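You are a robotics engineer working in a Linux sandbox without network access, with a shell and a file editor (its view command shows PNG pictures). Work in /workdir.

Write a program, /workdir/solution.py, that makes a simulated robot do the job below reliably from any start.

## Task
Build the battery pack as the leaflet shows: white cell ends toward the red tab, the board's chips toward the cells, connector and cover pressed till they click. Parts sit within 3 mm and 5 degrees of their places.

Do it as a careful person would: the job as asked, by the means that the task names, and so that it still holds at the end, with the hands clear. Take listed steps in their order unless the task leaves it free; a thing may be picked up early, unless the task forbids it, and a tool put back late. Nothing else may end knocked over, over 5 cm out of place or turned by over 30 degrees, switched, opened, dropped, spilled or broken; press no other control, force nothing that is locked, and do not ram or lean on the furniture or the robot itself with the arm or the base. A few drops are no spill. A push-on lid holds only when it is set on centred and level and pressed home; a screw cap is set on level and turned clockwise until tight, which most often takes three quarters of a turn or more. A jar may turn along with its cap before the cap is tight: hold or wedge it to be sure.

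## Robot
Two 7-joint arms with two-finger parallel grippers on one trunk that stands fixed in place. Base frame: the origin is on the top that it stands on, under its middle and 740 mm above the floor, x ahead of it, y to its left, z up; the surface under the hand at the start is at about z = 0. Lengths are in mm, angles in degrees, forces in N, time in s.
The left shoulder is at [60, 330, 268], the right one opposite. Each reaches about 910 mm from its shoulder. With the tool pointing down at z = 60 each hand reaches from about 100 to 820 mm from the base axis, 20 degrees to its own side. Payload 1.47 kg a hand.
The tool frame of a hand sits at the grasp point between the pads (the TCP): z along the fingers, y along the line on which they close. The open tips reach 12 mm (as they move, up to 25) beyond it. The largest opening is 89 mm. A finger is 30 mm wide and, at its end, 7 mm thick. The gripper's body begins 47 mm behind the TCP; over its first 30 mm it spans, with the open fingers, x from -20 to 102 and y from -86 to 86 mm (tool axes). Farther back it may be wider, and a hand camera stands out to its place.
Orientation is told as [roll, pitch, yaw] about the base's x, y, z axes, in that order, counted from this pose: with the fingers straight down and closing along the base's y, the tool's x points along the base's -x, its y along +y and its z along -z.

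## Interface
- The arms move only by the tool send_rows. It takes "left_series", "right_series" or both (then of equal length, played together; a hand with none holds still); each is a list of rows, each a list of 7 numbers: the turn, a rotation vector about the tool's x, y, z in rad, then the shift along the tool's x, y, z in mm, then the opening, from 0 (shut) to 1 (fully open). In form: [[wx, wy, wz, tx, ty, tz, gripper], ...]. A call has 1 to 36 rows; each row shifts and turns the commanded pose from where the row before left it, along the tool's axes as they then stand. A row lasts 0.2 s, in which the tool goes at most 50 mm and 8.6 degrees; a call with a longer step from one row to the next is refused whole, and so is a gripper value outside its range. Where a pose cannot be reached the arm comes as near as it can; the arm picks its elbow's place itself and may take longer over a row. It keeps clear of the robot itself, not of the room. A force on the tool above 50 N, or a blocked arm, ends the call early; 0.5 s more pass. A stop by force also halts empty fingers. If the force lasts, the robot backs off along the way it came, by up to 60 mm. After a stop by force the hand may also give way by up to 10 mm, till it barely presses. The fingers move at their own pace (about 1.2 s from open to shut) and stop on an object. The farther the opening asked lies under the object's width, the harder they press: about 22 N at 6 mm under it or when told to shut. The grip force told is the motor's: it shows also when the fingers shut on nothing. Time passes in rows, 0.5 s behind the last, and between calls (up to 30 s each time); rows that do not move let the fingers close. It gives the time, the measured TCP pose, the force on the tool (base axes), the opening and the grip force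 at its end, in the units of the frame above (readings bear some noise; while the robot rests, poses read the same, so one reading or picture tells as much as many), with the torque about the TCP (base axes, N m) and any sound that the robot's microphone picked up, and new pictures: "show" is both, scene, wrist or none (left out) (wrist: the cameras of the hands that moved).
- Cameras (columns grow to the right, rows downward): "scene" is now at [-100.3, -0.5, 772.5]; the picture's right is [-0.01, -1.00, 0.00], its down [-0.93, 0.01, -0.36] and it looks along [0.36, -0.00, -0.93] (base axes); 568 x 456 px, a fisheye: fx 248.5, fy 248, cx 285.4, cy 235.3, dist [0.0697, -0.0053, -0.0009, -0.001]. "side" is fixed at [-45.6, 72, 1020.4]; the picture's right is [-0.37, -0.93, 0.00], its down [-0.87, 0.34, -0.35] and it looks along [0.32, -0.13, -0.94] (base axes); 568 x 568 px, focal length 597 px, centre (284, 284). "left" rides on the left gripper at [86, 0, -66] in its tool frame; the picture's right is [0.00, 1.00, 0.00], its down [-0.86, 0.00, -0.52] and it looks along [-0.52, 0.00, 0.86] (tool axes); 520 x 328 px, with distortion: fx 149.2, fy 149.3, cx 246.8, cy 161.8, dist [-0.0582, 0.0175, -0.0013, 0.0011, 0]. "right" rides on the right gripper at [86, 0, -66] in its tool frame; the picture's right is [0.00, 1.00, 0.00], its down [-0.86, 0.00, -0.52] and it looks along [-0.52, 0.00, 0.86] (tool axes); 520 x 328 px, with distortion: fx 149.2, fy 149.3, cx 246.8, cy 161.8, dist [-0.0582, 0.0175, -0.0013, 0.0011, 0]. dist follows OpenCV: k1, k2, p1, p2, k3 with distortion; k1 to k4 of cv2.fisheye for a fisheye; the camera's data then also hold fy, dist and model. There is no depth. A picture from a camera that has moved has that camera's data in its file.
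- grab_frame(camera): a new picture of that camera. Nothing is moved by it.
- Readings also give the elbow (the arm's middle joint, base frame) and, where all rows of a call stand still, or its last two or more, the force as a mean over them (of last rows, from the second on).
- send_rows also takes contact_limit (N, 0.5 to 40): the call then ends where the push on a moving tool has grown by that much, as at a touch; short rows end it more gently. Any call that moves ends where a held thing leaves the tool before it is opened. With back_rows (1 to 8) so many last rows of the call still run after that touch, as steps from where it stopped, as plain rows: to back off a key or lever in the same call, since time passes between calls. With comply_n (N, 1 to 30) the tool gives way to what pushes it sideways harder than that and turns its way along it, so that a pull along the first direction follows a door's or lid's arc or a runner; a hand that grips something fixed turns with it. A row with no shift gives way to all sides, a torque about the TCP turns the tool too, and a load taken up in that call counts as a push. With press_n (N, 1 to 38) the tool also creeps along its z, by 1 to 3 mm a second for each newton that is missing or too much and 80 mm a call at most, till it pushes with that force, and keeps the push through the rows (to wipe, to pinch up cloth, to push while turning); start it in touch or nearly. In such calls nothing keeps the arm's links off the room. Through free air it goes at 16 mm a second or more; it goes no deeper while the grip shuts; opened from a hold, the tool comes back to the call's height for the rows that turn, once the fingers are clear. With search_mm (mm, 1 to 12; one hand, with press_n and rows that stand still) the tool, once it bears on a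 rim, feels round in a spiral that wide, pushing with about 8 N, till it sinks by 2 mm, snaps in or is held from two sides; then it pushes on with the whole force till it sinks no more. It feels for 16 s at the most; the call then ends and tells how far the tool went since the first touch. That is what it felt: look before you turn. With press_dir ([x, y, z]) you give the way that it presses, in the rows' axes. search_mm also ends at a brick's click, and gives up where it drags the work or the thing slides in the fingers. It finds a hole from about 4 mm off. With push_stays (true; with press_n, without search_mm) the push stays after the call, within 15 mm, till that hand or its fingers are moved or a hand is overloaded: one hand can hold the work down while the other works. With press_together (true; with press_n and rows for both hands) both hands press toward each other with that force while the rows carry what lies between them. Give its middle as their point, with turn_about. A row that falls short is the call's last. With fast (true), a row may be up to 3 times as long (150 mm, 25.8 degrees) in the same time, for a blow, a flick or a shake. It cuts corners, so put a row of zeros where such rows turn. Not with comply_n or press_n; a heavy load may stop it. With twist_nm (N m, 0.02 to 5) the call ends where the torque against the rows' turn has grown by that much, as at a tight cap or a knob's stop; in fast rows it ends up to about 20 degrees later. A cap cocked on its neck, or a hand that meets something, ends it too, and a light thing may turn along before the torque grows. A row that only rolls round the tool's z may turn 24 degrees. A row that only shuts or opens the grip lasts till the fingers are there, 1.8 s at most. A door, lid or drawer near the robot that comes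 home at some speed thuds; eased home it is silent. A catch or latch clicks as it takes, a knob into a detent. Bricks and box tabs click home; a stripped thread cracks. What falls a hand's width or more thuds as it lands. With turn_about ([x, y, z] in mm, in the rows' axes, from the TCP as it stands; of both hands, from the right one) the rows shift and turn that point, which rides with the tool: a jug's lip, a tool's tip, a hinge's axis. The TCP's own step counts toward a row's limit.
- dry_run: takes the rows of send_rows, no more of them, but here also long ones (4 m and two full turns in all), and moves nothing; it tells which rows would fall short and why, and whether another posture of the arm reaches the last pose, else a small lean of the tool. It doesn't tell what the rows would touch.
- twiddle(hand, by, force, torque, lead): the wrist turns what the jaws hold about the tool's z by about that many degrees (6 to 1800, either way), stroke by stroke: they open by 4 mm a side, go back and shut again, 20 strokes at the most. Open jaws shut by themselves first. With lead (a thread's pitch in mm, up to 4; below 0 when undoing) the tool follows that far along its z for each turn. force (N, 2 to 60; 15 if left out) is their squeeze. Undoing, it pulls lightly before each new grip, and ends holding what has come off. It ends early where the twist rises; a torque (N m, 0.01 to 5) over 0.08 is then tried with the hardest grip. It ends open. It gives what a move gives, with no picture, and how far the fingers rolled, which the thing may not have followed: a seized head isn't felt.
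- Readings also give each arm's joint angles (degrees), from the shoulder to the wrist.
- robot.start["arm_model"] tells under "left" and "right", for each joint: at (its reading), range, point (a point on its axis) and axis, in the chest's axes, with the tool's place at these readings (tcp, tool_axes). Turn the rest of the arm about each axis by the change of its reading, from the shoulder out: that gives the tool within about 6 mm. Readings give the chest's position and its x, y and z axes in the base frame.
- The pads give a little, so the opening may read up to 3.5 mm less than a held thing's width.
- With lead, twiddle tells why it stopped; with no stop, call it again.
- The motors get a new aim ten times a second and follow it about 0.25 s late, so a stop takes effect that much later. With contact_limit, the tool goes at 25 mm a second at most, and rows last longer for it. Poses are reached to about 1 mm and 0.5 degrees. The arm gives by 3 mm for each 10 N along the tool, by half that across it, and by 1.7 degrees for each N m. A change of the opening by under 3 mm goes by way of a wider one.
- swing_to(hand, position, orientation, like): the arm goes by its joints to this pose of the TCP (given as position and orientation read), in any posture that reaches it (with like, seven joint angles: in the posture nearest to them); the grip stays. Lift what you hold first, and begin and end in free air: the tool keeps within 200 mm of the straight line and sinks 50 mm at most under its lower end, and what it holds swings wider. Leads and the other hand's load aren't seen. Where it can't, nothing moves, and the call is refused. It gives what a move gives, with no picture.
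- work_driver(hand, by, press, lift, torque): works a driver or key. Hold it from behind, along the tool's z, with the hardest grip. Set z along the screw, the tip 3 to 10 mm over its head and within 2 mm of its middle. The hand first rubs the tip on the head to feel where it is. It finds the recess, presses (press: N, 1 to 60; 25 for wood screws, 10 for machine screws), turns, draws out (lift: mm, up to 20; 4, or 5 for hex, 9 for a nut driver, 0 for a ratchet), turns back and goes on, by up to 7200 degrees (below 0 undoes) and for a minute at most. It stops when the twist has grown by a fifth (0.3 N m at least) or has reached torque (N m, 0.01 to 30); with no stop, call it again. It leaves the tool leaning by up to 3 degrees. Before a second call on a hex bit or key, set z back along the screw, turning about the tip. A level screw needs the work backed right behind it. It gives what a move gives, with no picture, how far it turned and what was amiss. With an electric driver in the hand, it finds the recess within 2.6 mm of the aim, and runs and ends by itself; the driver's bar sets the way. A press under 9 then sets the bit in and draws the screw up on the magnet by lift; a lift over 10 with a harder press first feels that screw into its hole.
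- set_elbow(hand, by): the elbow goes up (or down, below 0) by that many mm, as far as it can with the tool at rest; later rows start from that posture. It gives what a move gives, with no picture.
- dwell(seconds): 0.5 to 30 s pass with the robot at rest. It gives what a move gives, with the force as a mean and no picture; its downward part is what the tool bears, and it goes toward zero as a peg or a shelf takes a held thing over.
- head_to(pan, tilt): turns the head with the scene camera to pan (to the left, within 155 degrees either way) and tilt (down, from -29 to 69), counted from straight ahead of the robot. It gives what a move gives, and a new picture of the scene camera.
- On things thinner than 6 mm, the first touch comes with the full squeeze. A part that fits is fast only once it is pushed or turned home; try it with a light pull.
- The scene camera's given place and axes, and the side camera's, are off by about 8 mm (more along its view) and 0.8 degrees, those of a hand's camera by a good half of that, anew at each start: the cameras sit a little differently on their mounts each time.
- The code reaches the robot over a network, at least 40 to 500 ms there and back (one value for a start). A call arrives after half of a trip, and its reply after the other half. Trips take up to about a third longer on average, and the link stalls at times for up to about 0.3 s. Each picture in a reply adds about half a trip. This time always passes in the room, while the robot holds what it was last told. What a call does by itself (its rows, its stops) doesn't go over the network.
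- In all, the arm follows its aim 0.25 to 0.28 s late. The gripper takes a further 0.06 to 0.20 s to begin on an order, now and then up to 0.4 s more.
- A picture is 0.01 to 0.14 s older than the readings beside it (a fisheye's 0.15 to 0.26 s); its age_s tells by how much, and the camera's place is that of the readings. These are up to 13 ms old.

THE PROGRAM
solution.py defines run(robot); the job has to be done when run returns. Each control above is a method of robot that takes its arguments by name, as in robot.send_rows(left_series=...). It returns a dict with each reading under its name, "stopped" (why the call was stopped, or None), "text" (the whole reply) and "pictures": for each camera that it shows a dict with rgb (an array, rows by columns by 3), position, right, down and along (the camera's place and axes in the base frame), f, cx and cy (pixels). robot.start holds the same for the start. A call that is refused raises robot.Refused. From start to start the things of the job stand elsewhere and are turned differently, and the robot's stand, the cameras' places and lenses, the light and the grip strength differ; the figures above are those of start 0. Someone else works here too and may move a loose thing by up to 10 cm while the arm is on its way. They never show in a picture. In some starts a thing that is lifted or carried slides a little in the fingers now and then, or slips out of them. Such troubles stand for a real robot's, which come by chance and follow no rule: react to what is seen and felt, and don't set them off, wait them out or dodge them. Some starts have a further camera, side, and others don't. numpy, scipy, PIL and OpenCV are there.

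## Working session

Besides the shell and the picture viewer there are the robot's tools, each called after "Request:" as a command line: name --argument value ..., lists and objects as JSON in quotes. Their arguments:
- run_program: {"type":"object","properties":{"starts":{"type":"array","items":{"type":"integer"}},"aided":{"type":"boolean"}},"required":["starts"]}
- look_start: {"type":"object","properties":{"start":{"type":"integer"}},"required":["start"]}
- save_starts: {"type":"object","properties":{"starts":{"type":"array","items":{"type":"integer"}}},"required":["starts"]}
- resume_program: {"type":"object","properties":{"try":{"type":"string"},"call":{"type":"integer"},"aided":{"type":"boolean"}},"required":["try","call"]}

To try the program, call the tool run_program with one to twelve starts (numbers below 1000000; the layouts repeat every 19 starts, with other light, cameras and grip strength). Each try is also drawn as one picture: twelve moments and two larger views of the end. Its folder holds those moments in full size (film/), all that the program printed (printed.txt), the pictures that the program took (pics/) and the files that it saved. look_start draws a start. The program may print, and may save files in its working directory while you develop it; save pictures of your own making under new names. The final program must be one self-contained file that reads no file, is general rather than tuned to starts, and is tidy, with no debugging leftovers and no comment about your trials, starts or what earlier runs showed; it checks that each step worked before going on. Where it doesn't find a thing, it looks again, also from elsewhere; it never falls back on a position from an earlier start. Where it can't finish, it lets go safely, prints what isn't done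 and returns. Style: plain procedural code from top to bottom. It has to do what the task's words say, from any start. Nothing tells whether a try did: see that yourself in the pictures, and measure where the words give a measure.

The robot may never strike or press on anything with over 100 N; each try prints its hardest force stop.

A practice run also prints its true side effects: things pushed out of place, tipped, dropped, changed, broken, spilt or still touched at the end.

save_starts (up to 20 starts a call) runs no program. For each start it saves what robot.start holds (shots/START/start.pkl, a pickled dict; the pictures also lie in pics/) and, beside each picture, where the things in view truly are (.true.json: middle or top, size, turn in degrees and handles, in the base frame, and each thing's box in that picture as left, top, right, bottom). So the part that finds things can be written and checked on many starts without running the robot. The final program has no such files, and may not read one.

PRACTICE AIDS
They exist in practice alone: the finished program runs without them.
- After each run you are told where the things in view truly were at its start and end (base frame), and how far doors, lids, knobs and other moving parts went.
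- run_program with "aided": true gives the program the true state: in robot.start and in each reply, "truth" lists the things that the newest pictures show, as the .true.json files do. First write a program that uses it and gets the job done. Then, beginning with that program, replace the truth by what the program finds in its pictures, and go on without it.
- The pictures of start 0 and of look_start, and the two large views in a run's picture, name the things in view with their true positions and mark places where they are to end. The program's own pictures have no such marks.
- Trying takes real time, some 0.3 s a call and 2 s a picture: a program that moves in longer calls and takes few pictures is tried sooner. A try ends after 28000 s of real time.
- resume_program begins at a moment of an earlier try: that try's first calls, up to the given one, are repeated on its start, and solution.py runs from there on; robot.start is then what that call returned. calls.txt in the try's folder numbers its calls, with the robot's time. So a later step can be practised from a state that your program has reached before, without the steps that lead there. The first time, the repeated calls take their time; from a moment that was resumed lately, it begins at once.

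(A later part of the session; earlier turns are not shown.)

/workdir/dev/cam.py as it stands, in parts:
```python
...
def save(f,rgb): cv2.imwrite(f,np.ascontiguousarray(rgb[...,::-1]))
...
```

```bash
cd /workdir/dev; export OMP_NUM_THREADS=1; cmp ../solution.py ../tmp/final_1300.py && cmp ../solution.py ../runs/044_start246/solution.py && echo "same file"; cat > ver.py <<'E'
import numpy as np
# shell, 6 cells, 4 plates, board, connector, cover: x y z yaw
D={246:"303 -156 6 -87 305 -222 12 -87 278 -150 12 -87 296 -74 12 -87 274 -75 12 -87 282 -223 12 -87 300 -148 12 -86 296 -259 12 -86 291 -185 12 -86 288 -112 12 -86 283 -38 12 94 313 -147 12 -87 334 -206 11 -87 292 -148 16 -87",
247:"216 -156 6 -39 251 -217 12 -39 136 -123 12 -39 194 -171 12 -39 208 -153 12 -39 152 -106 12 -39 266 -199 12 -39 230 -184 12 -39 173 -137 12 -39 287 -231 12 -39 116 -91 12 -39 216 -143 12 -39 273 -168 11 141 202 -160 16 -39",
248:"307 -131 6 -99 285 -119 12 -99 274 -192 12 -99 296 -45 12 -99 318 -49 12 -99 307 -122 12 -99 295 -195 12 -99 301 -84 12 -99 279 -230 12 -99 290 -157 12 81 312 -11 12 81 319 -124 12 -99 327 -186 11 82 297 -120 16 -99",
249:"372 -120 6 -96 349 -108 12 -96 355 -35 12 -96 379 -37 12 -96 370 -111 12 -96 363 -185 12 -96 341 -182 12 -96 371 0 12 -96 363 -73 12 -96 356 -146 12 -96 348 -220 12 -96 383 -112 12 -96 394 -174 11 -96 362 -110 16 -96",
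250:"377 2 6 -94 358 86 12 -94 348 -61 12 -94 375 11 12 -93 380 84 12 -94 370 -63 12 -94 353 12 12 -94 372 122 12 -94 362 -25 12 86 367 48 12 -94 356 -99 12 86 388 10 12 -94 401 -51 11 -94 366 11 16 -94",
251:"353 19 6 -95 346 -46 12 -95 337 104 12 -95 330 30 12 -95 324 -43 12 -95 352 28 12 -95 359 102 12 -95 351 139 12 85 345 65 12 -95 337 -8 12 -95 331 -81 12 -95 365 27 12 -95 377 -35 11 85 343 29 16 -95",
252:"266 -28 6 -93 265 -19 12 -93 246 55 12 -92 242 -19 12 -92 268 54 12 -93 261 -93 12 -93 239 -92 12 -93 258 92 12 88 255 18 12 88 252 -55 12 87 249 -129 12 87 277 -20 12 -93 292 -80 11 -93 255 -19 16 -93",
253:"325 -17 6 -86 301 -11 12 -86 294 64 12 -86 317 65 12 -85 322 -9 12 -86 328 -82 12 -86 306 -84 12 -86 302 101 12 -86 308 27 12 -85 315 -47 12 94 320 -120 12 -85 335 -7 12 -86 357 -66 11 95 313 -9 16 -86",
254:"203 -67 6 -90 201 -133 12 -90 200 -59 12 -90 179 15 12 -90 178 -59 12 -90 200 14 12 -90 179 -133 12 -90 189 52 12 -90 190 -22 12 91 189 -96 12 -90 191 -169 12 -90 213 -59 12 -90 231 -119 11 -90 192 -59 16 -90",
255:"322 -10 6 -86 313 72 12 -86 325 -76 12 -86 319 -2 12 -86 303 -77 12 -86 297 -4 12 -85 292 70 12 -86 300 107 12 95 305 34 12 94 311 -40 12 94 316 -114 12 94 332 -1 12 -86 354 -60 11 -86 310 -3 16 94"}
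SE={'cell':[(x,y,12) for x in(-74,0,74) for y in(8.5,-12.5)],'plate':[(x,-2,12) for x in(-111,-37,37,111)],'board':[(0,21.8,12)],'conn':[(60,39.3,11)],'cover':[(0,0,15.5)]}
K=['cell']*6+['plate']*4+['board','conn','cover']
for s,t in D.items():
    A=np.array(t.split(),float).reshape(14,4); a=np.radians(A[0,3]); R=np.array([[np.cos(a),-np.sin(a)],[np.sin(a),np.cos(a)]]); o=A[0,:2]+R@(-8.5,-11.2); used=set(); worst=(0,''); wy=0
    for k,r in zip(K,A[1:]):
        p=np.r_[(r[:2]-o)@R,r[2]]; d=[np.linalg.norm(p-q) for q in SE[k]]; used.add((k,int(np.argmin(d)))); worst=max(worst,(min(d),k))
        m=360 if k in('cell','board') else 180; wy=max(wy,abs((r[3]-A[0,3]+m/2)%m-m/2))
    print(s,'seats',len(used),'worst %.1f mm (%s)'%worst,'yaw',wy)
E
python3 ver.py; cat ../runs/044_*/printed.txt; ls ../runs/044_start248; ls ../runs/044_start248/pics | head -5; sed -n 60,66p ../runs/044_start248/calls.txt; cat ../runs/044_start248/pics/$(ls ../runs/044_start248/pics | grep json | sed -n 30p) | cut -c1-600
```

```text
same file
246 seats 13 worst 1.5 mm (cell) yaw 1.0
247 seats 13 worst 2.0 mm (cell) yaw 0
248 seats 13 worst 1.3 mm (cell) yaw 1.0
249 seats 13 worst 2.1 mm (cell) yaw 0
250 seats 13 worst 1.1 mm (cell) yaw 1.0
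251 seats 13 worst 1.6 mm (cell) yaw 0
252 seats 13 worst 1.7 mm (plate) yaw 1.0
253 seats 13 worst 1.6 mm (cell) yaw 1.0
254 seats 13 worst 1.5 mm (cell) yaw 1.0
255 seats 13 worst 1.4 mm (plate) yaw 1.0
calls.txt
film
film.png
pics
printed.txt
solution.py
000_left.json
000_left.png
000_right.json
000_right.png
000_scene.json
60 97.9 s swing_to
61 98.7 s send_rows
62 99.6 s send_rows
63 100.3 s send_rows
64 102.3 s send_rows
65 103.5 s send_rows
66 104.6 s send_rows
{"position": [335.9, -123.4, 143.9], "right": [-0.153, -0.9883, -0.0012], "down": [-0.8472, 0.1306, 0.515], "along": [-0.5088, 0.0797, -0.8572], "f": 149.2, "cx": 246.8, "cy": 161.8, "fy": 149.3, "dist": [-0.0582, 0.0175, -0.0013, 0.0011, 0], "model": "radial", "age_s": 0.024}
```

View /workdir/runs/044_start248/film.png

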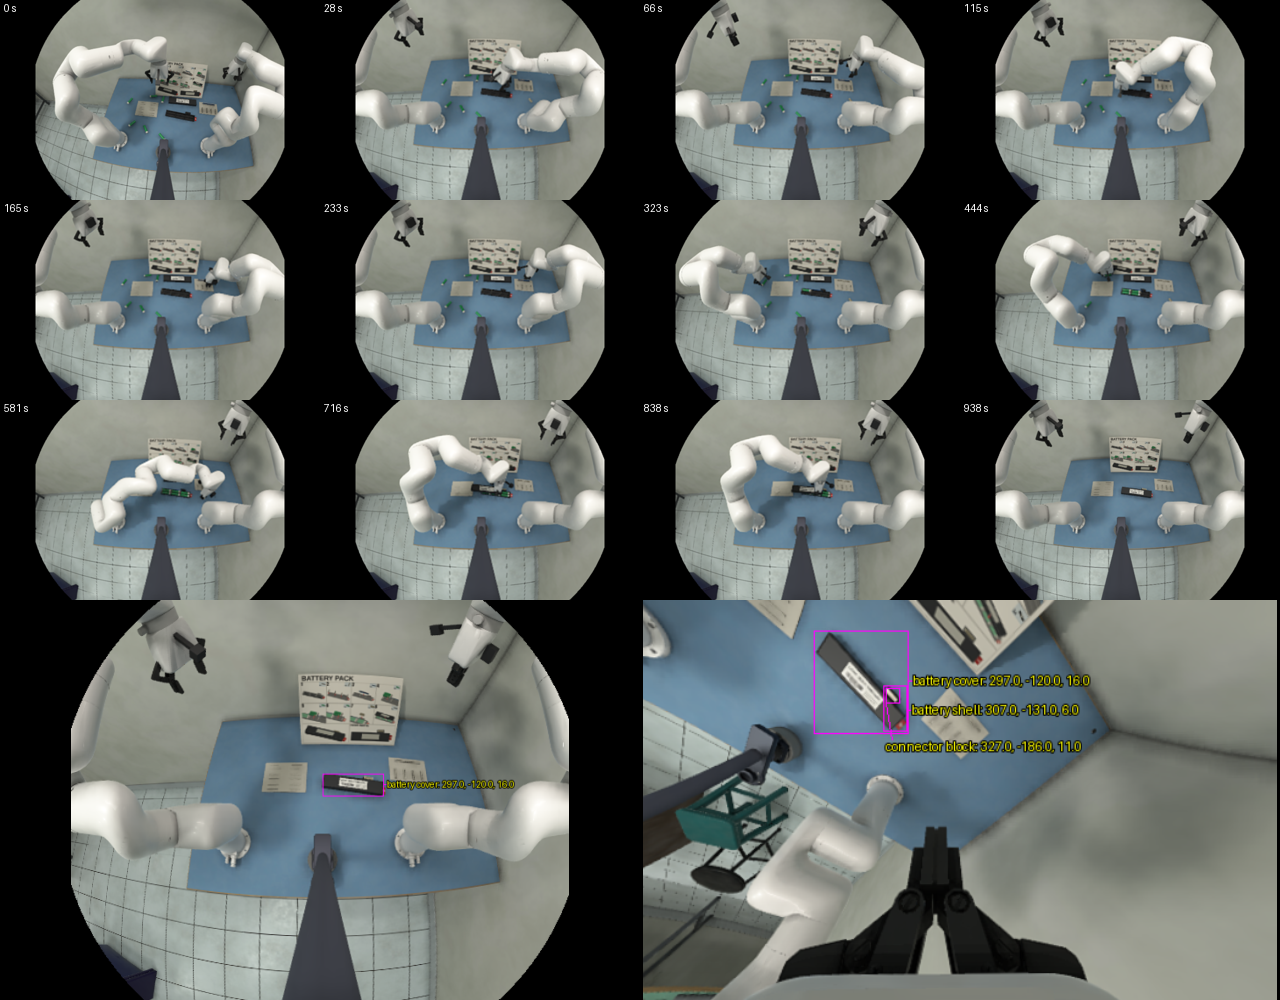

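```bash
cd /workdir; cmp solution.py tmp/final_1300.py && echo same; wc -l solution.py; ls runs | tail -15; ls runs/044_start248; ls runs/044_start248/pics | tail -60; tail -330 runs/044_start248/calls.txt | cut -c1-200 | head -340
```

```text
same
1823 solution.py
041_start243
041_start244
041_start245
042_start241
043_start236
044_start246
044_start247
044_start248
044_start249
044_start250
044_start251
044_start252
044_start253
044_start254
044_start255
calls.txt
film
film.png
pics
printed.txt
solution.py
362_left.json
362_left.png
370_left.json
370_left.png
377_left.json
377_left.png
380_left.json
380_left.png
394_left.json
394_left.png
396_left.json
396_left.png
402_right.json
402_right.png
417_right.json
417_right.png
425_right.json
425_right.png
427_right.json
427_right.png
440_right.json
440_right.png
442_right.json
442_right.png
446_right.json
446_right.png
463_left.json
463_left.png
472_left.json
472_left.png
487_left.json
487_left.png
491_left.json
491_left.png
500_left.json
500_left.png
502_left.json
502_left.png
569_left.json
569_left.png
571_left.json
571_left.png
638_left.json
638_left.png
641_left.json
641_left.png
715_left.json
715_left.png
718_right.json
718_right.png
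719_right.json
719_right.png
722_right.json
722_right.png
724_right.json
724_right.png
732_right.json
732_right.png
734_right.json
734_right.png
363 500.7 s send_rows
364 501.7 s send_rows
365 502.9 s swing_to
366 503.9 s send_rows
367 506.1 s send_rows
368 507.2 s send_rows
369 508.4 s send_rows
370 509.4 s send_rows
371 511.0 s send_rows
372 513.5 s swing_to
373 514.3 s send_rows
374 515.4 s send_rows
375 516.2 s send_rows
376 518.2 s send_rows
377 520.1 s send_rows
378 521.2 s send_rows
379 522.2 s send_rows
380 523.0 s send_rows
381 527.0 s swing_to
382 527.8 s send_rows
383 528.6 s send_rows
384 529.4 s send_rows
385 530.2 s send_rows
386 531.5 s send_rows
387 532.5 s send_rows
388 533.3 s send_rows
389 535.0 s send_rows
390 536.9 s send_rows
391 538.5 s send_rows
392 539.9 s send_rows
393 540.6 s send_rows
394 542.6 s send_rows
395 543.4 s send_rows
396 544.8 s swing_to
397 545.6 s send_rows
398 547.1 s send_rows
399 551.0 s swing_to
400 551.7 s send_rows
401 552.9 s send_rows
402 553.7 s send_rows
403 555.9 s send_rows
404 557.2 s send_rows
405 558.4 s send_rows
406 559.4 s send_rows
407 560.4 s swing_to
408 561.4 s send_rows
409 563.5 s send_rows
410 564.7 s send_rows
411 565.9 s send_rows
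412 566.9 s send_rows
413 569.1 s swing_to
414 570.7 s send_rows
415 572.7 s swing_to
416 575.5 s swing_to
417 577.0 s send_rows
418 577.8 s send_rows
419 578.6 s send_rows
420 580.6 s send_rows
421 581.9 s send_rows
422 583.1 s send_rows
423 584.1 s send_rows
424 587.7 s swing_to
425 588.5 s send_rows
426 589.4 s send_rows
427 590.3 s send_rows
428 591.1 s send_rows
429 593.1 s send_rows
430 594.6 s send_rows
431 596.5 s send_rows
432 597.4 s send_rows
433 598.6 s send_rows
434 600.5 s send_rows
435 602.0 s send_rows
436 603.4 s send_rows
437 604.4 s send_rows
438 606.1 s send_rows
439 608.9 s swing_to
440 609.6 s send_rows
441 611.6 s swing_to
442 613.2 s swing_to
443 614.0 s send_rows
444 615.1 s send_rows
445 615.9 s send_rows
446 617.9 s send_rows
447 619.7 s send_rows
448 621.0 s send_rows
449 622.0 s send_rows
450 623.7 s swing_to
451 625.4 s swing_to
452 626.1 s send_rows
453 628.8 s swing_to
454 629.6 s send_rows
455 630.4 s send_rows
456 631.2 s send_rows
457 632.0 s send_rows
458 633.5 s send_rows
459 635.0 s send_rows
460 636.0 s send_rows
461 636.8 s send_rows
462 638.4 s send_rows
463 640.0 s send_rows
464 640.9 s send_rows
465 641.7 s send_rows
466 643.4 s send_rows
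467 644.9 s send_rows
468 645.9 s send_rows
469 646.7 s send_rows
470 648.2 s send_rows
471 649.7 s send_rows
472 650.7 s send_rows
473 651.5 s send_rows
474 653.0 s send_rows
475 654.6 s send_rows
476 655.5 s send_rows
477 656.3 s send_rows
478 658.0 s send_rows
479 659.6 s send_rows
480 660.6 s send_rows
481 661.4 s send_rows
482 663.0 s send_rows
483 664.6 s send_rows
484 665.6 s send_rows
485 666.3 s send_rows
486 668.0 s send_rows
487 669.6 s send_rows
488 670.6 s send_rows
489 671.4 s send_rows
490 673.0 s send_rows
491 674.6 s send_rows
492 675.6 s send_rows
493 676.3 s send_rows
494 678.1 s send_rows
495 679.6 s send_rows
496 680.6 s send_rows
497 681.4 s send_rows
498 683.0 s send_rows
499 684.6 s send_rows
500 685.5 s send_rows
501 686.3 s send_rows
502 688.0 s send_rows
503 689.5 s send_rows
504 690.6 s send_rows
505 691.4 s send_rows
506 693.1 s send_rows
507 694.6 s send_rows
508 695.6 s send_rows
509 696.4 s send_rows
510 698.2 s send_rows
511 699.8 s send_rows
512 700.8 s send_rows
513 701.5 s send_rows
514 703.2 s send_rows
515 704.8 s send_rows
516 706.0 s send_rows
517 707.0 s send_rows
518 709.7 s swing_to
519 710.4 s send_rows
520 713.1 s swing_to
521 713.9 s send_rows
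522 714.8 s send_rows
523 715.5 s send_rows
524 716.3 s send_rows
525 718.1 s send_rows
526 719.6 s send_rows
527 720.6 s send_rows
528 721.4 s send_rows
529 723.0 s send_rows
530 724.6 s send_rows
531 725.6 s send_rows
532 726.4 s send_rows
533 727.8 s send_rows
534 729.3 s send_rows
535 730.1 s send_rows
536 730.9 s send_rows
537 732.3 s send_rows
538 733.9 s send_rows
539 734.8 s send_rows
540 735.6 s send_rows
541 737.2 s send_rows
542 738.8 s send_rows
543 739.7 s send_rows
544 740.5 s send_rows
545 742.0 s send_rows
546 743.6 s send_rows
547 744.6 s send_rows
548 745.3 s send_rows
549 746.9 s send_rows
550 748.4 s send_rows
551 749.4 s send_rows
552 750.2 s send_rows
553 751.8 s send_rows
554 753.4 s send_rows
555 754.4 s send_rows
556 755.1 s send_rows
557 756.5 s send_rows
558 758.1 s send_rows
559 759.2 s send_rows
560 760.0 s send_rows
561 761.5 s send_rows
562 763.1 s send_rows
563 764.0 s send_rows
564 764.8 s send_rows
565 766.3 s send_rows
566 767.9 s send_rows
567 768.8 s send_rows
568 769.6 s send_rows
569 771.2 s send_rows
570 772.8 s send_rows
571 773.7 s send_rows
572 774.5 s send_rows
573 775.9 s send_rows
574 777.5 s send_rows
575 778.4 s send_rows
576 779.2 s send_rows
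577 780.8 s send_rows
578 782.4 s send_rows
579 783.5 s send_rows
580 784.2 s send_rows
581 785.9 s send_rows
582 787.4 s send_rows
583 788.6 s send_rows
584 789.6 s send_rows
585 792.3 s swing_to
586 793.0 s send_rows
587 795.7 s swing_to
588 796.6 s send_rows
589 797.6 s send_rows
590 798.4 s send_rows
591 799.2 s send_rows
592 800.9 s send_rows
593 802.4 s send_rows
594 803.4 s send_rows
595 804.2 s send_rows
596 805.9 s send_rows
597 807.4 s send_rows
598 808.4 s send_rows
599 809.1 s send_rows
600 810.6 s send_rows
601 812.2 s send_rows
602 813.2 s send_rows
603 813.9 s send_rows
604 815.6 s send_rows
605 817.1 s send_rows
606 818.1 s send_rows
607 818.9 s send_rows
608 820.6 s send_rows
609 822.1 s send_rows
610 823.1 s send_rows
611 823.9 s send_rows
612 825.6 s send_rows
613 827.2 s send_rows
614 828.1 s send_rows
615 828.9 s send_rows
616 830.4 s send_rows
617 832.0 s send_rows
618 833.1 s send_rows
619 834.0 s send_rows
620 835.7 s send_rows
621 837.2 s send_rows
622 838.2 s send_rows
623 839.0 s send_rows
624 840.6 s send_rows
625 842.2 s send_rows
626 843.2 s send_rows
627 844.0 s send_rows
628 845.7 s send_rows
629 847.2 s send_rows
630 848.2 s send_rows
631 849.0 s send_rows
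632 850.6 s send_rows
633 852.2 s send_rows
634 853.2 s send_rows
635 853.9 s send_rows
636 855.6 s send_rows
637 857.1 s send_rows
638 858.1 s send_rows
639 858.9 s send_rows
640 860.4 s send_rows
641 862.0 s send_rows
642 863.0 s send_rows
643 863.7 s send_rows
644 865.4 s send_rows
645 867.0 s send_rows
646 868.0 s send_rows
647 868.7 s send_rows
648 870.5 s send_rows
649 872.0 s send_rows
650 873.4 s send_rows
651 874.3 s send_rows
652 875.8 s swing_to
653 876.8 s send_rows
654 878.8 s send_rows
655 879.9 s send_rows
656 881.1 s send_rows
657 882.1 s send_rows
658 883.4 s send_rows
659 886.0 s swing_to
660 886.8 s send_rows
661 889.2 s swing_to
662 891.2 s swing_to
663 892.0 s send_rows
664 893.2 s send_rows
665 894.9 s send_rows
666 899.1 s swing_to
667 899.9 s send_rows
668 902.6 s swing_to
669 903.4 s send_rows
670 904.4 s send_rows
671 905.2 s send_rows
672 907.2 s send_rows
673 909.1 s send_rows
674 910.2 s send_rows
675 911.2 s send_rows
676 914.4 s swing_to
677 915.2 s send_rows
678 917.9 s swing_to
679 918.7 s send_rows
680 919.5 s send_rows
681 920.3 s send_rows
682 921.1 s send_rows
683 923.5 s send_rows
684 925.0 s send_rows
685 927.1 s send_rows
686 928.0 s send_rows
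687 929.8 s send_rows
688 931.7 s send_rows
689 933.3 s send_rows
690 934.7 s send_rows
691 935.4 s send_rows
692 937.7 s swing_to
```

```bash
cd /workdir; grep -n "^def " solution.py | tail -60; echo; awk '/^def (fit_cover|place_cover|put_cover|cover)/,/^def run/' solution.py | head -260
```

```text
1038:def free_spots(thing, margin):
1060:def nearest_way(hand, choices, like):
1070:def lookout(hand, point, distance):
1082:def meeting(giver, held, kind):
1105:def look(hand):
1109:def survey():
1117:def look_down_on(point):
1130:def missing(kind, exact=True):
1138:def places_to_look(last):
1148:def search(kinds):
1157:def the(kind):
1165:def lose_sight(thing):
1172:def look_closely(hand, thing):
1188:def look_at_whole(hand, thing, like):
1200:def calibrate(hand):
1229:def lower(hand, pose, limit):
1235:def press(hand, force):
1242:def grip_and_lift(hand, thing, pose, shut=0):
1256:def reach_over(way):
1265:def reach_down(way):
1274:def pick(way, held_as):
1292:def check_cell(hand):
1303:def let_go(hand, opening):
1311:def spot_way(hand, thing, grip, opening, margin, suits=lambda spot: True):
1320:def set_down(hand, spot, opening):
1333:def put_aside(way, margin, suits=lambda spot: True):
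1343:def put_away(hand):
1354:def make_room():
1364:def hand_over(giver, upright):
1391:def pick_flat(thing):
1406:def look_from(pose, yaws, leans=(0,)):
1420:def top_side(view, thing):
1435:def inspect(kind, pose, overview):
1448:def pointing_like(pose, other):
1452:def shove(kind, pose):
1465:def lift_off(kind, pose):
1486:def strays(view, kind, point, last):
1495:def rests_on(kinds, pose, size=(0, 0, 0)):
1502:def in_slot(slot, fixture='holder'):
1506:def retrieve(seat):
1530:def free_cover():
1539:def feel_for_cell():
1548:def is_filled(seat):
1552:def come_over(hand, way):
1565:def slot_in(hand, kind, pose, clicks):
1579:def press_home(hand, seat, clicks):
1601:def push_in(hand, seat, pose):
1624:def let_down(hand, pose):
1630:def cell_is_home(hand, seat):
1640:def lay_cell(hand, seat, pose):
1650:def settle(pose):
1669:def insert(hand, seat):
1682:def account_for(seat):
1696:def pick_for(seat):
1724:def fetch(seat):
1747:def fill(seat):
1764:def persist(step, *arguments):
1779:def withdraw():
1788:def prepare():
1807:def run(robot):
```

```bash
cd /workdir; python3 - <<'E'
from PIL import Image, ImageDraw
import os
d='runs/044_start248/pics/'
names=['472_left','487_left','491_left','500_left','502_left','569_left','571_left','638_left','641_left','715_left','718_right','719_right','722_right','724_right','732_right','734_right']
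W=Image.new('RGB',(520*4,328*4))
for i,n in enumerate(names):
    im=Image.open(d+n+'.png').convert('RGB')
    ImageDraw.Draw(im).text((5,5),n,fill=(255,255,0))
    W.paste(im,((i%4)*520,(i//4)*328))
W.save('tmp/c248.png')
E
```

```text
(no output)
```

```bash
cd /workdir; sed -n 1225,1823p solution.py
```

```text
# ---------------------------------------------------------------- handling

def lower(hand, pose, limit):
    """Go down gently till the pose is reached or something pushes back. Tells how far from it the tool stopped."""
    move(hand, pose, step=3, contact_limit=limit)
    return apart(tool(hand), pose)


def press(hand, force):
    """Press down with a steady force. Tells the TCP's height then."""
    send(hand, np.zeros((5, 6)), press_n=force)
    AIM[hand] = at_height(AIM[hand], tool(hand)[2, 3] - 0.45 * force)
    return tool(hand)[2, 3]


def grip_and_lift(hand, thing, pose, shut=0):
    """Shut the fingers on a thing that has this pose in the tool frame, and lift it."""
    opening, (least, most) = OPENING[hand], grip_range(thing, pose)
    set_opening(hand, shut)
    LOAD['holder'] = [slot for slot in LOAD['holder'] if slot is not thing.get('slot')]
    if not least < width(hand) < most:
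        set_opening(hand, opening)
        lose_sight(thing)
    forget(thing)
    HELD[hand] = thing, pose
    rise(hand, HOVER)
    check_held(hand)


def reach_over(way):
    """Bring the hand over a thing, opened for its grip."""
    use(way['hand'])
    set_opening(way['hand'], way['grip']['opening'])
    if way['thing']['kind'] == 'cover':
        look_at_whole(way['hand'], way['thing'], way['above'])
    travel(way['hand'], way['above'])


def reach_down(way):
    """Go down from there to the grip, the last of the way by touch."""
    pose = way['thing']['pose'] @ way['grip']['pose']
    line_up(way['hand'], shift(z=21) @ pose)
    if lower(way['hand'], pose, 6) > 3:
        BARRED.append((way['hand'], way['above']))
        raise Setback(f'the fingers did not get down to the {part_of(way["thing"])}')


def pick(way, held_as):
    """Look at a thing from close by, grip it and lift it."""
    hand, thing, grip, before = way['hand'], way['thing'], way['grip'], way['thing']['pose']
    reach_over(way)
    if 'slot' in thing:
        look_closely(hand, the(thing['fixture']))
        thing.update(in_slot(thing['slot'], thing['fixture']))
    else:
        look_closely(hand, thing)
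    if apart(before, thing['pose']) > 12 or np.linalg.norm(turn_between(before, thing['pose'])) > 15:
        raise Setback(f'the {part_of(thing)} lies otherwise than it seemed')
    if approach(hand, thing['pose'] @ grip['pose'], grip['opening'], [thing]) is None:
        raise Setback(f'there is no room for the fingers at the {part_of(thing)}')
    reach_down(way)
    x, _, z = (inverse(tool(hand)) @ thing['pose'] @ grip['pose'])[:3, 3]
    grip_and_lift(hand, thing, shift(x, 0, z) @ inverse(grip[held_as]), grip.get('shut', 0))


def check_cell(hand):
    """See at which finger the white end of a held cell is."""
    view, (thing, pose) = look(hand), HELD[hand]
    check_held(hand)
    near = apply(tool(hand) @ pose, [0, 0, 0])
    near += 9 * (view['pose'][:3, 3] - near) / math.dist(view['pose'][:3, 3], near)
    along = np.outer(np.arange(24, 30), (tool(hand) @ pose)[:3, 0])
    if sample(view, layer(view, 'green'), near + along).sum() > sample(view, layer(view, 'green'), near - along).sum():
        HELD[hand] = thing, pose @ turn('z', 180)


def let_go(hand, opening):
    """Open the fingers. Tells what they held, with its pose."""
    thing, pose = HELD.pop(hand)
    LOST[part_of(thing)] = {'kind': thing['kind'], 'pose': tool(hand) @ pose, 'upright': thing.get('upright')}
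    set_opening(hand, opening)
    return LOST[part_of(thing)]


def spot_way(hand, thing, grip, opening, margin, suits=lambda spot: True):
    """A way to put a thing on a free spot that suits: the posture above it and the tool's pose there, or None."""
    for spot in free_spots(thing, margin)[:400]:
        found = approach(hand, spot @ grip, opening, [thing])
        if found and found[0] < 12 and suits(spot):
            return found[1], spot @ grip
    return None


def set_down(hand, spot, opening):
    """Carry the held thing to a spot and leave it there."""
    travel(hand, spot[0])
    move(hand, shift(z=18) @ spot[1])
    lower(hand, shift(z=-2) @ spot[1], 4)
    check_held(hand)
    thing = let_go(hand, opening)
    pose = level(*thing['pose'][:2, 3], SIZE[thing['kind']][2] / 2, heading(thing['pose'][:3, 0]))
    if not thing['kind'].startswith('stray'):
        THINGS.append({**thing, 'pose': pose, 'rough': False})
    rise(hand, HOVER)


def put_aside(way, margin, suits=lambda spot: True):
    """Take a thing to a free spot of the table that suits. Tells whether there is one."""
    hand, grip = way['hand'], way['grip']
    spot = spot_way(hand, way['thing'], grip['pose'], grip['opening'], margin, suits)
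    if spot:
        pick(way, 'pose')
        set_down(hand, spot, grip['opening'])
    return bool(spot)


def put_away(hand):
    """Lay down whatever the hand holds."""
    thing, pose = HELD[hand]
    thing['pose'], opening = tool(hand) @ pose, min(width(hand) + 12, 88)
    for margin in (30, 8):
        spot = spot_way(hand, thing, inverse(pose), opening, margin)
        if spot:
            return set_down(hand, spot, opening)
    raise Setback(f'there is no room to lay the {thing["kind"]} down')


def make_room():
    """Move the shell out onto the open table if the hands cannot work well where it lies. Tells whether it moved."""
    if shell_is_handy(the('shell')['pose']):
        return False
    search(LOOSE)
    return any(put_aside(way, 12, shell_is_handy) for way in pick_ways([the('shell')], fetching_grips('shell'))[:3])


# ---------------------------------------------------------------- getting a fallen part back

def hand_over(giver, upright):
    """Pass a part that was picked up lying flat to the other hand, which takes it by its top edge."""
    taker, (thing, held) = OTHER[giver], HELD[giver]
    kind, held = part_of(thing), held @ turn('x', upright)
    postures, grip = meeting(giver, held, kind)
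    use(giver)
    set_opening(taker, GRIP[kind][2])
    for hand, posture in zip((giver, taker), postures):
        travel(hand, posture)
    pose = tool(giver) @ held @ grip
    for back in (30, 20):
        AIM[taker] = tool(taker)
        move(taker, pose @ shift(z=-back))
    AIM[taker], free = tool(taker), taker
    if lower(taker, pose, 5) < 3:
        set_opening(taker, 0)
        del HELD[giver]
        HELD[taker], free = ({'kind': kind}, inverse(grip)), giver
        set_opening(giver, width(giver) + 12)
    move(free, AIM[free] @ shift(z=-60), step=8)
    use(OTHER[free])
    check_held(OTHER[free])
    if free == taker:
        put_away(giver)
        raise Setback(f'the other hand did not get to the {kind}')


def pick_flat(thing):
    """Pinch a part that lies flat so that it can be handed over; failing that, put it where there is room."""
    across, along = PINCH[part_of(thing)]
    grips = [grip for grip in pinches(thing['kind'], across, along)
             if not across or thing['upright'] in (None, grip['upright'])]
    ways = pick_ways([thing], grips)
    if ways:
        pick(ways[0], 'pose')
        hand_over(ways[0]['hand'], thing['upright'] or ways[0]['grip']['upright'])
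    elif not any(put_aside(way, 45) for way in pick_ways([thing], fetching_grips(thing['kind']))[:2]):
        forget(thing)
        shove(part_of(thing), thing['pose'])
        lose_sight(thing)


def look_from(pose, yaws, leans=(0,)):
    """A close view of a small part, from whichever of these sides a hand can take it; None if there is none."""
    choices = [(4 * rank, at_height(pose, HOVER) @ turn('z', yaw) @ shift(30) @ turn('y', -lean) @ DOWN)
               for yaw in yaws for rank, lean in enumerate(leans)]
    for hand in (NOW['hand'], OTHER[NOW['hand']]):
        posture = nearest_way(hand, choices, posture_of(hand))
        if posture is not None:
            use(hand)
            set_opening(hand, max(OPENING[hand], 40))
            travel(hand, posture)
            return look(hand)
    return None


def top_side(view, thing):
    """The turn about its length that sets a flat part upright, by its chips or contacts; None if either will do."""
    if thing['kind'] == 'flat board':
        marks = [marks_on(view, thing['pose'] @ shift(0, y, 1), 90) for y in (3, -3)]
        if marks[1] > max(marks[0], 0.15):
            thing['pose'] = thing['pose'] @ turn('z', 180)
        return -90 if max(marks) > 0.15 else 90
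    if thing['kind'] == 'flat connector':
        views = {side: look_from(thing['pose'], [side], (30, 15, 0)) for side in (90, -90)}
        marks = {side: marks_on(view, thing['pose'] @ shift(y=-side / 11), 28) if view else 0.05
                 for side, view in views.items()}
        return max(marks, key=marks.get)
    return None


def inspect(kind, pose, overview):
    """Look along a stray part on the table to see whether it stands or lies, and where. Tells whether it is there."""
    view = look_from(pose, (0, 180)) or look_from(pose, (45, 135, 225, 315)) or overview
    found = [(fit([view], thing, (2, 1))[0][0], thing) for stance in ('flat ' + kind, kind)
             for thing, fitted in sightings(view, stance, pose[:2, 3], 30) if fitted]
    share, thing = max(found, key=lambda pair: pair[0], default=(0, None))
    if share > 0.7:
        thing['pose'] = pointing_like(thing['pose'], pose)
        thing['upright'] = top_side(view, thing)
        THINGS.append(thing)
    return share > 0.7


def pointing_like(pose, other):
    return pose if pose[:3, 0] @ other[:3, 0] > 0 else pose @ turn('z', 180)


def shove(kind, pose):
    """Push a stray part along its length with shut fingers, out of a place that leaves no room for a grip."""
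    stray = 'stray ' + kind
    grips = [grip for lean in (-15, -30) for grip in pinches(stray, 0, SIZE[kind][0] / 2 + 9, lean, 0)]
    way = low_way(stray, pose, grips, (0.8, 4.8, 8, 11), 42)
    if way:
        with contextlib.suppress(Setback):
            reach_over(way)
            reach_down(way)
            move(way['hand'], shift(*42 * way['ahead']) @ AIM[way['hand']], step=4, contact_limit=12)
        rise(way['hand'], HOVER)


def lift_off(kind, pose):
    """Try to take a stray part off what it lies on and put it on the open table. Tells whether that was done."""
    stray = 'stray ' + kind
    places = [PINCH[kind]] if kind in PINCH else [(0, share * SIZE[kind][0]) for share in (0, 0.28, -0.28)]
    grips = [grip for place in places for grip in pinches(stray, *place, spare=28 if kind == 'cover' else 18)]
    way = low_way(stray, pose, grips, (0, 4, 10.5, 12.5, 19, 21.5), 0)
    if way is None and kind == 'board':
        shove(kind, pose)
    if way is None:
        return False
    try:
        reach_over(way)
        reach_down(way)
        grip_and_lift(way['hand'], way['thing'], inverse(way['grip']['pose']), way['grip']['shut'])
    except Setback:
        rise(way['hand'], HOVER)
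        return False
    put_away(way['hand'])
    return True


def strays(view, kind, point, last):
    """Where a part that got away may lie in a view of a point, the likeliest pose first."""
    stray, lying = 'stray ' + kind, 'stray cover' if kind == 'cover' else 'flat ' + kind
    found = matches(view, stray, point, 250, screens(stray))
    found += [match for holder in of_kind('holder') if kind == 'plate' for match in plates_on(view, holder)]
    found.sort(key=lambda match: min(apart(match[1], last), 150) / 600 - match[0])
    return [pointing_like(laid_down(view, lying, pose), last) for score, pose, _ in found if score > 0.55]


def rests_on(kinds, pose, size=(0, 0, 0)):
    """Whether something of this size and pose lies on a thing of one of these kinds, in whole or in part."""
    points = apply(at_height(pose, 0), np.linspace((-0.5, 0, 0), (0.5, 0, 0), 9) * size)
    return any(box_gap(points, *boxes_of(thing)[0]).min() < max(size[1] / 2, 8)
               for thing in THINGS if thing['kind'] in kinds)


def in_slot(slot, fixture='holder'):
    return {'kind': slot[0], 'pose': the(fixture)['pose'] @ level(*slot[1], slot[2]), 'slot': slot, 'fixture': fixture}


def retrieve(seat):
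    """Get back a small part that is missing: from its slot or seat, from what it fell on, or from the table."""
    kind, lost = seat[0], LOST[seat[0]]
    last, homes = lost['pose'], [in_slot(lost['slot'], lost['fixture'])] if 'slot' in lost else []
    over_seat = in_slot((kind, np.add(seat[1], (0, 0, 4)), seat[2][0]), 'shell')
    near = [home for home in [*homes, over_seat] if math.dist(home['pose'][:2, 3], last[:2, 3]) < 20]
    for count, aside, places in ((2, 0, near), (2, 4, near), (12, 0, []), (4, -4, homes), (12, 7, [over_seat])):
        for way in pick_ways(places, fitting_grips(kind))[:1]:
            with contextlib.suppress(Setback):
                pick(way, 'seated')
                return put_away(way['hand']) if kind == 'plate' else None
            rise(way['hand'], HOVER)
            the(way['thing']['fixture'])
        for point in places_to_look(last)[:count]:
            view = look_down_on(point)
            for pose in strays(view, kind, point, last)[:2] if view else ():
                if not rests_on(FIXTURES, pose) and inspect(kind, pose, view) or lift_off(kind, pose @ shift(y=aside)):
                    return None
        for place, side in itertools.product(places, (13, -13) if kind == 'plate' else ()):
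            if lift_off(kind, place['pose'] @ shift(y=side)):
                return None
    raise Failure(f'the {kind} that got away cannot be had back')


def free_cover():
    """Take the cover off what it fell on, if it lies on something."""
    last = LOST['cover']['pose']
    view = look_down_on(last[:2, 3])
    for pose in strays(view, 'cover', last[:2, 3], last)[:1] if view else ():
        if rests_on(SHOWS_ON['stray cover'], pose, SIZE['cover']):
            lift_off('cover', pose)


def feel_for_cell():
    """Pinch along the top of the filled bays, where a cell that fell does not show against the others."""
    for x in sorted({x for kind, (x, _, _), _ in LOAD['shell'] if kind == 'cell'}, reverse=True):
        if any(lift_off('cell', the('shell')['pose'] @ shift(x + along, -2)) for along in (-12, 25)):
            return


# ---------------------------------------------------------------- building

def is_filled(seat):
    return any(part[:2] == seat[:2] for part in LOAD['shell'])


def come_over(hand, way):
    """Bring the hand over a seat and look at the shell. Tells the tool's pose at the seat."""
    shell = the('shell')
    if not shell.get('views'):
        look_at_whole(hand, shell, way[1])
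    travel(hand, way[1])
    look_closely(hand, shell)
    shell['views'] = []
    move(hand, at_height(shell['pose'] @ way[2], HOVER))
    check_held(hand)
    return shell['pose'] @ way[2]


def slot_in(hand, kind, pose, clicks):
    """Push the held part down into its seat, a little to the sides if it rides on a rim."""
    for x, y in NUDGES:
        line_up(hand, shift(z=20 if kind == 'cover' else 14) @ pose @ shift(x, y))
        lower(hand, shift(z=-6) @ pose @ shift(x, y), 8)
        short = press(hand, 18 if kind == 'cover' else 6) - pose[2, 3]
        check_held(hand)
        if NOW['clicks'] > clicks or (kind != 'cover' and abs(short) < (3 if kind == 'connector' else 5)):
            return
        if short < 0:
            break
    raise Setback(f'the {kind} does not go into its seat')


def press_home(hand, seat, clicks):
    """Press on a part with shut fingers.

    Tells how far its top stands above where it should be, whether it is home, and on which side along the tool's x
    it stands higher.
    """
    kind, middle, _ = seat
    top = (the('shell')['pose'] @ shift(*middle))[2, 3] + SIZE[kind][2] / 2
    pose = at_height(AIM[hand], top + np.abs(AIM[hand][2, :3]) @ (15, 0, tip_reach(0)))
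    move(hand, shift(z=13) @ pose)
    set_opening(hand, 0)
    lower(hand, shift(z=-5) @ pose, 4)
    for force in (6, 14, 24, 34) if kind in ('connector', 'cover') else (5, 14):
        excess = press(hand, force) - pose[2, 3]
        home = NOW['clicks'] > clicks if kind in ('connector', 'cover') else abs(excess + 0.5) < 2
        if home or not -2.5 < excess < 5:
            break
    side = np.sign(pose[:3, 1] @ NOW['reply'][hand + '_moment'])
    move(hand, shift(z=13) @ pose, step=5)
    return excess, home, side


def push_in(hand, seat, pose):
    """Slot the held part in and press it home; one that stays high or does not click is taken out again.

    A leaning hand is first turned upright, since only level fingertips feel a part that is high at one end.
    """
    kind, held, clicks = seat[0], HELD[hand][1], NOW['clicks']
    slot_in(hand, kind, pose, clicks)
    thing = let_go(hand, GRIP[kind][3])
    if pose[2, 2] > -0.99:
        upright = max((grip['pose'] for grip in fitting_grips(kind)), key=lambda grip: (held @ grip)[0, 0])
        pose, held = pose @ held @ upright, inverse(upright)
        move(hand, shift(z=13) @ pose)
    excess, home, side = press_home(hand, seat, clicks)
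    if excess < -2.5:
        raise Setback(f'the {kind} is not in its seat')
    if not home:
        set_opening(hand, GRIP[kind][3] + 3)
        lower(hand, at_height(AIM[hand], pose[2, 3] + max(excess, 3.5)), 6)
        grip_and_lift(hand, thing, shift(x=1.3 * side) @ held)
        raise Setback(f'the {kind} did not go home')
    rise(hand, HOVER)


def let_down(hand, pose):
    """Go down over a cell's bay as far as the plates let the fingers. Tells whether nothing was in the way."""
    line_up(hand, shift(z=24) @ pose)
    return lower(hand, shift(z=12.3) @ pose, 6) < 4


def cell_is_home(hand, seat):
    """Press on a cell in its bay and look at it. Tells whether it lies all the way down and the right way round."""
    down = press_home(hand, seat, NOW['clicks'])[1]
    rise(hand, HOVER)
    set_opening(hand, GRIP['cell'][2])
    home = the('shell')['pose'] @ shift(*seat[1])
    cell = {'kind': 'cell', 'pose': home}
    return down and track([look(hand)], cell, (4, 1)) and apart(cell['pose'], home) < 3.5


def lay_cell(hand, seat, pose):
    """Let the held cell down between its plates and let it drop home."""
    if not let_down(hand, pose):
        raise Setback('something is in the way of the cell')
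    check_held(hand)
    let_go(hand, GRIP['cell'][3])
    if not cell_is_home(hand, seat):
        raise Setback('the cell did not drop into its bay')


def settle(pose):
    """Centre a cell that fell into a free bay the right way round. Tells whether it is home there."""
    shell, local = the('shell')['pose'], inverse(the('shell')['pose']) @ pose
    bays = [seat for seat in SEATS if seat[0] == 'cell' and math.dist(seat[1][:2], local[:2, 3]) < 7]
    for seat, hand in itertools.product(bays, (NOW['hand'], OTHER[NOW['hand']])):
        way = seat_way(hand, fitting_grips('cell')[0]['pose'], seat, shell)
        if way and not is_filled(seat) and abs(heading(local[:3, 0])) < 10:
            use(hand)
            set_opening(hand, 86)
            if let_down(hand, come_over(hand, way)):
                set_opening(hand, SIZE['cell'][0] - 1)
                set_opening(hand, GRIP['cell'][3])
            home = cell_is_home(hand, seat)
            if home:
                LOAD['shell'].append((*seat[:2], 0))
            return home
    return False


def insert(hand, seat):
    """Put the held part into its seat and make sure that it is home."""
    kind = seat[0]
    way = seat_way(hand, inverse(HELD[hand][1]), seat, the('shell')['pose'])
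    if way is None:
        put_away(hand)
        raise Setback(f'the {hand} hand cannot put the {kind} in')
    if kind == 'cell':
        lay_cell(hand, seat, come_over(hand, way))
    else:
        push_in(hand, seat, come_over(hand, way))


def account_for(seat):
    """Make sure that it is known where all parts of a seat's kind are."""
    kind = seat[0]
    if kind in PINCH and kind in LOST:
        retrieve(seat)
        return
    if kind == 'cover' and kind in LOST:
        free_cover()
    search([kind])
    if kind == 'cell' and missing(kind) > 0:
        feel_for_cell()
        search([kind])


def pick_for(seat):
    """Pick a part up with a hand that can put it in its seat; an awkward one is only put where that is easy."""
    kind = seat[0]
    things = of_kind(kind) + [in_slot(slot) for slot in LOAD['holder'] if slot[0] == kind]
    if not things:
        raise Setback(f'no {kind} is to be found')
    way = direct_way(things, seat)
    if way['cost'] > 6 and kind in LEANS:
        way = direct_way(things, seat, LEANS[kind])
    if way['cost'] > 10:
        for other in pick_ways([thing for thing in things if 'slot' not in thing], fetching_grips(kind))[:1]:
            if other['cost'] < way['cost'] - 4 and put_aside(
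                    other, 40, lambda spot: direct_way([{'kind': kind, 'pose': spot}], seat)['cost'] < 6):
                return
    if way['seat cost'] > 6 and make_room():
        return
    if way['cost'] == math.inf:
        BARRED.clear()
        if kind in PINCH and 'slot' not in things[0]:
            forget(things[0])
            if lift_off(kind, things[0]['pose']):
                return
        lose_sight(the('holder') if 'slot' in things[0] else things[0])
    pick(way, 'seated')
    if kind == 'cell':
        check_cell(way['hand'])


def fetch(seat):
    """Do the next thing that is needed to get a part for a seat into a hand."""
    kind = seat[0]
    if not LOAD['shell'] and make_room():
        for hand in HANDS:
            calibrate(hand)
    if kind != 'cover' and not the('shell').get('views'):
        look_at_whole(NOW['hand'], the('shell'), posture_of(NOW['hand']))
    if missing(kind, exact=False) > 0:
        account_for(seat)
    if HELD or kind in PINCH and missing(kind, exact=False) > 0:
        return
    fallen = [cell for cell in of_kind('cell') if rests_on(['shell'], cell['pose'])]
    if fallen:
        forget(fallen[0])
        if not settle(fallen[0]['pose']):
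            lift_off('cell', fallen[0]['pose'] @ shift(*RANDOM.uniform(-2, 2, 2)))
    elif of_kind('flat ' + kind):
        pick_flat(the('flat ' + kind))
    else:
        pick_for(seat)


def fill(seat):
    """Fill one seat."""
    for _ in range(8):
        hand = next(iter(HELD), None)
        if hand is None:
            fetch(seat)
        elif HELD[hand][0]['kind'] == seat[0]:
            insert(hand, seat)
            LOAD['shell'].append((*seat[:2], seat[2][0]))
        else:
            put_away(hand)
        if is_filled(seat):
            BARRED.clear()
            return
    raise Setback(f'no {seat[0]} came to hand')


def persist(step, *arguments):
    """Do a step, and again after each setback; a part that keeps failing is laid down and taken anew."""
    for attempt in range(20):
        try:
            for hand in HANDS if attempt else ():
                rise(hand, HOVER)
                check_held(hand)
            if attempt % 4 == 3 and HELD:
                put_away(next(iter(HELD)))
            return step(*arguments)
        except (Setback, NOW['robot'].Refused) as setback:
            reason = setback
    raise Failure(str(reason))


def withdraw():
    """Lay down what is still held and take both hands away from the work."""
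    for hand in HANDS:
        rise(hand, HOVER)
        if hand in HELD:
            put_away(hand)
        park(hand)


def prepare():
    """Find out how the room and the things stand, and how the cameras sit."""
    survey()
    for hand in HANDS:
        view_of(hand, NOW['robot'].start['pictures'][hand])
    persist(withdraw)
    view = survey()
    for kind in FIXTURES:
        notice(view, kind, (0, 0), 1000)
    LOST['shell'] = the('shell')
    search(['shell'])
    views = [view for hand in HANDS for view in persist(calibrate, hand)]
    for leaflet in of_kind('leaflet'):
        track(views, leaflet, (32, 16, 8, 4, 1), least=0)
    for thing in THINGS:
        thing['rough'] = thing['kind'] not in ('shell', 'leaflet')
    search(LOOSE)


def run(robot):
    """Build the pack, seat by seat."""
    NOW.update(robot=robot, reply=robot.start, hand='right', clicks=0)
    LOAD.update(holder=list(SLOTS), shell=[])
    for hand in HANDS:
        AIM[hand], OPENING[hand] = tool(hand), 88.5
    try:
        prepare()
        for seat in SEATS:
            if not is_filled(seat):
                persist(fill, seat)
    except Failure as failure:
        print(f'Stopped: {failure}. Not built in:', ', '.join(seat[0] for seat in SEATS if not is_filled(seat)))
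    try:
        persist(withdraw)
    except Failure as failure:
        print(f'The hands are not put away: {failure}.')
```

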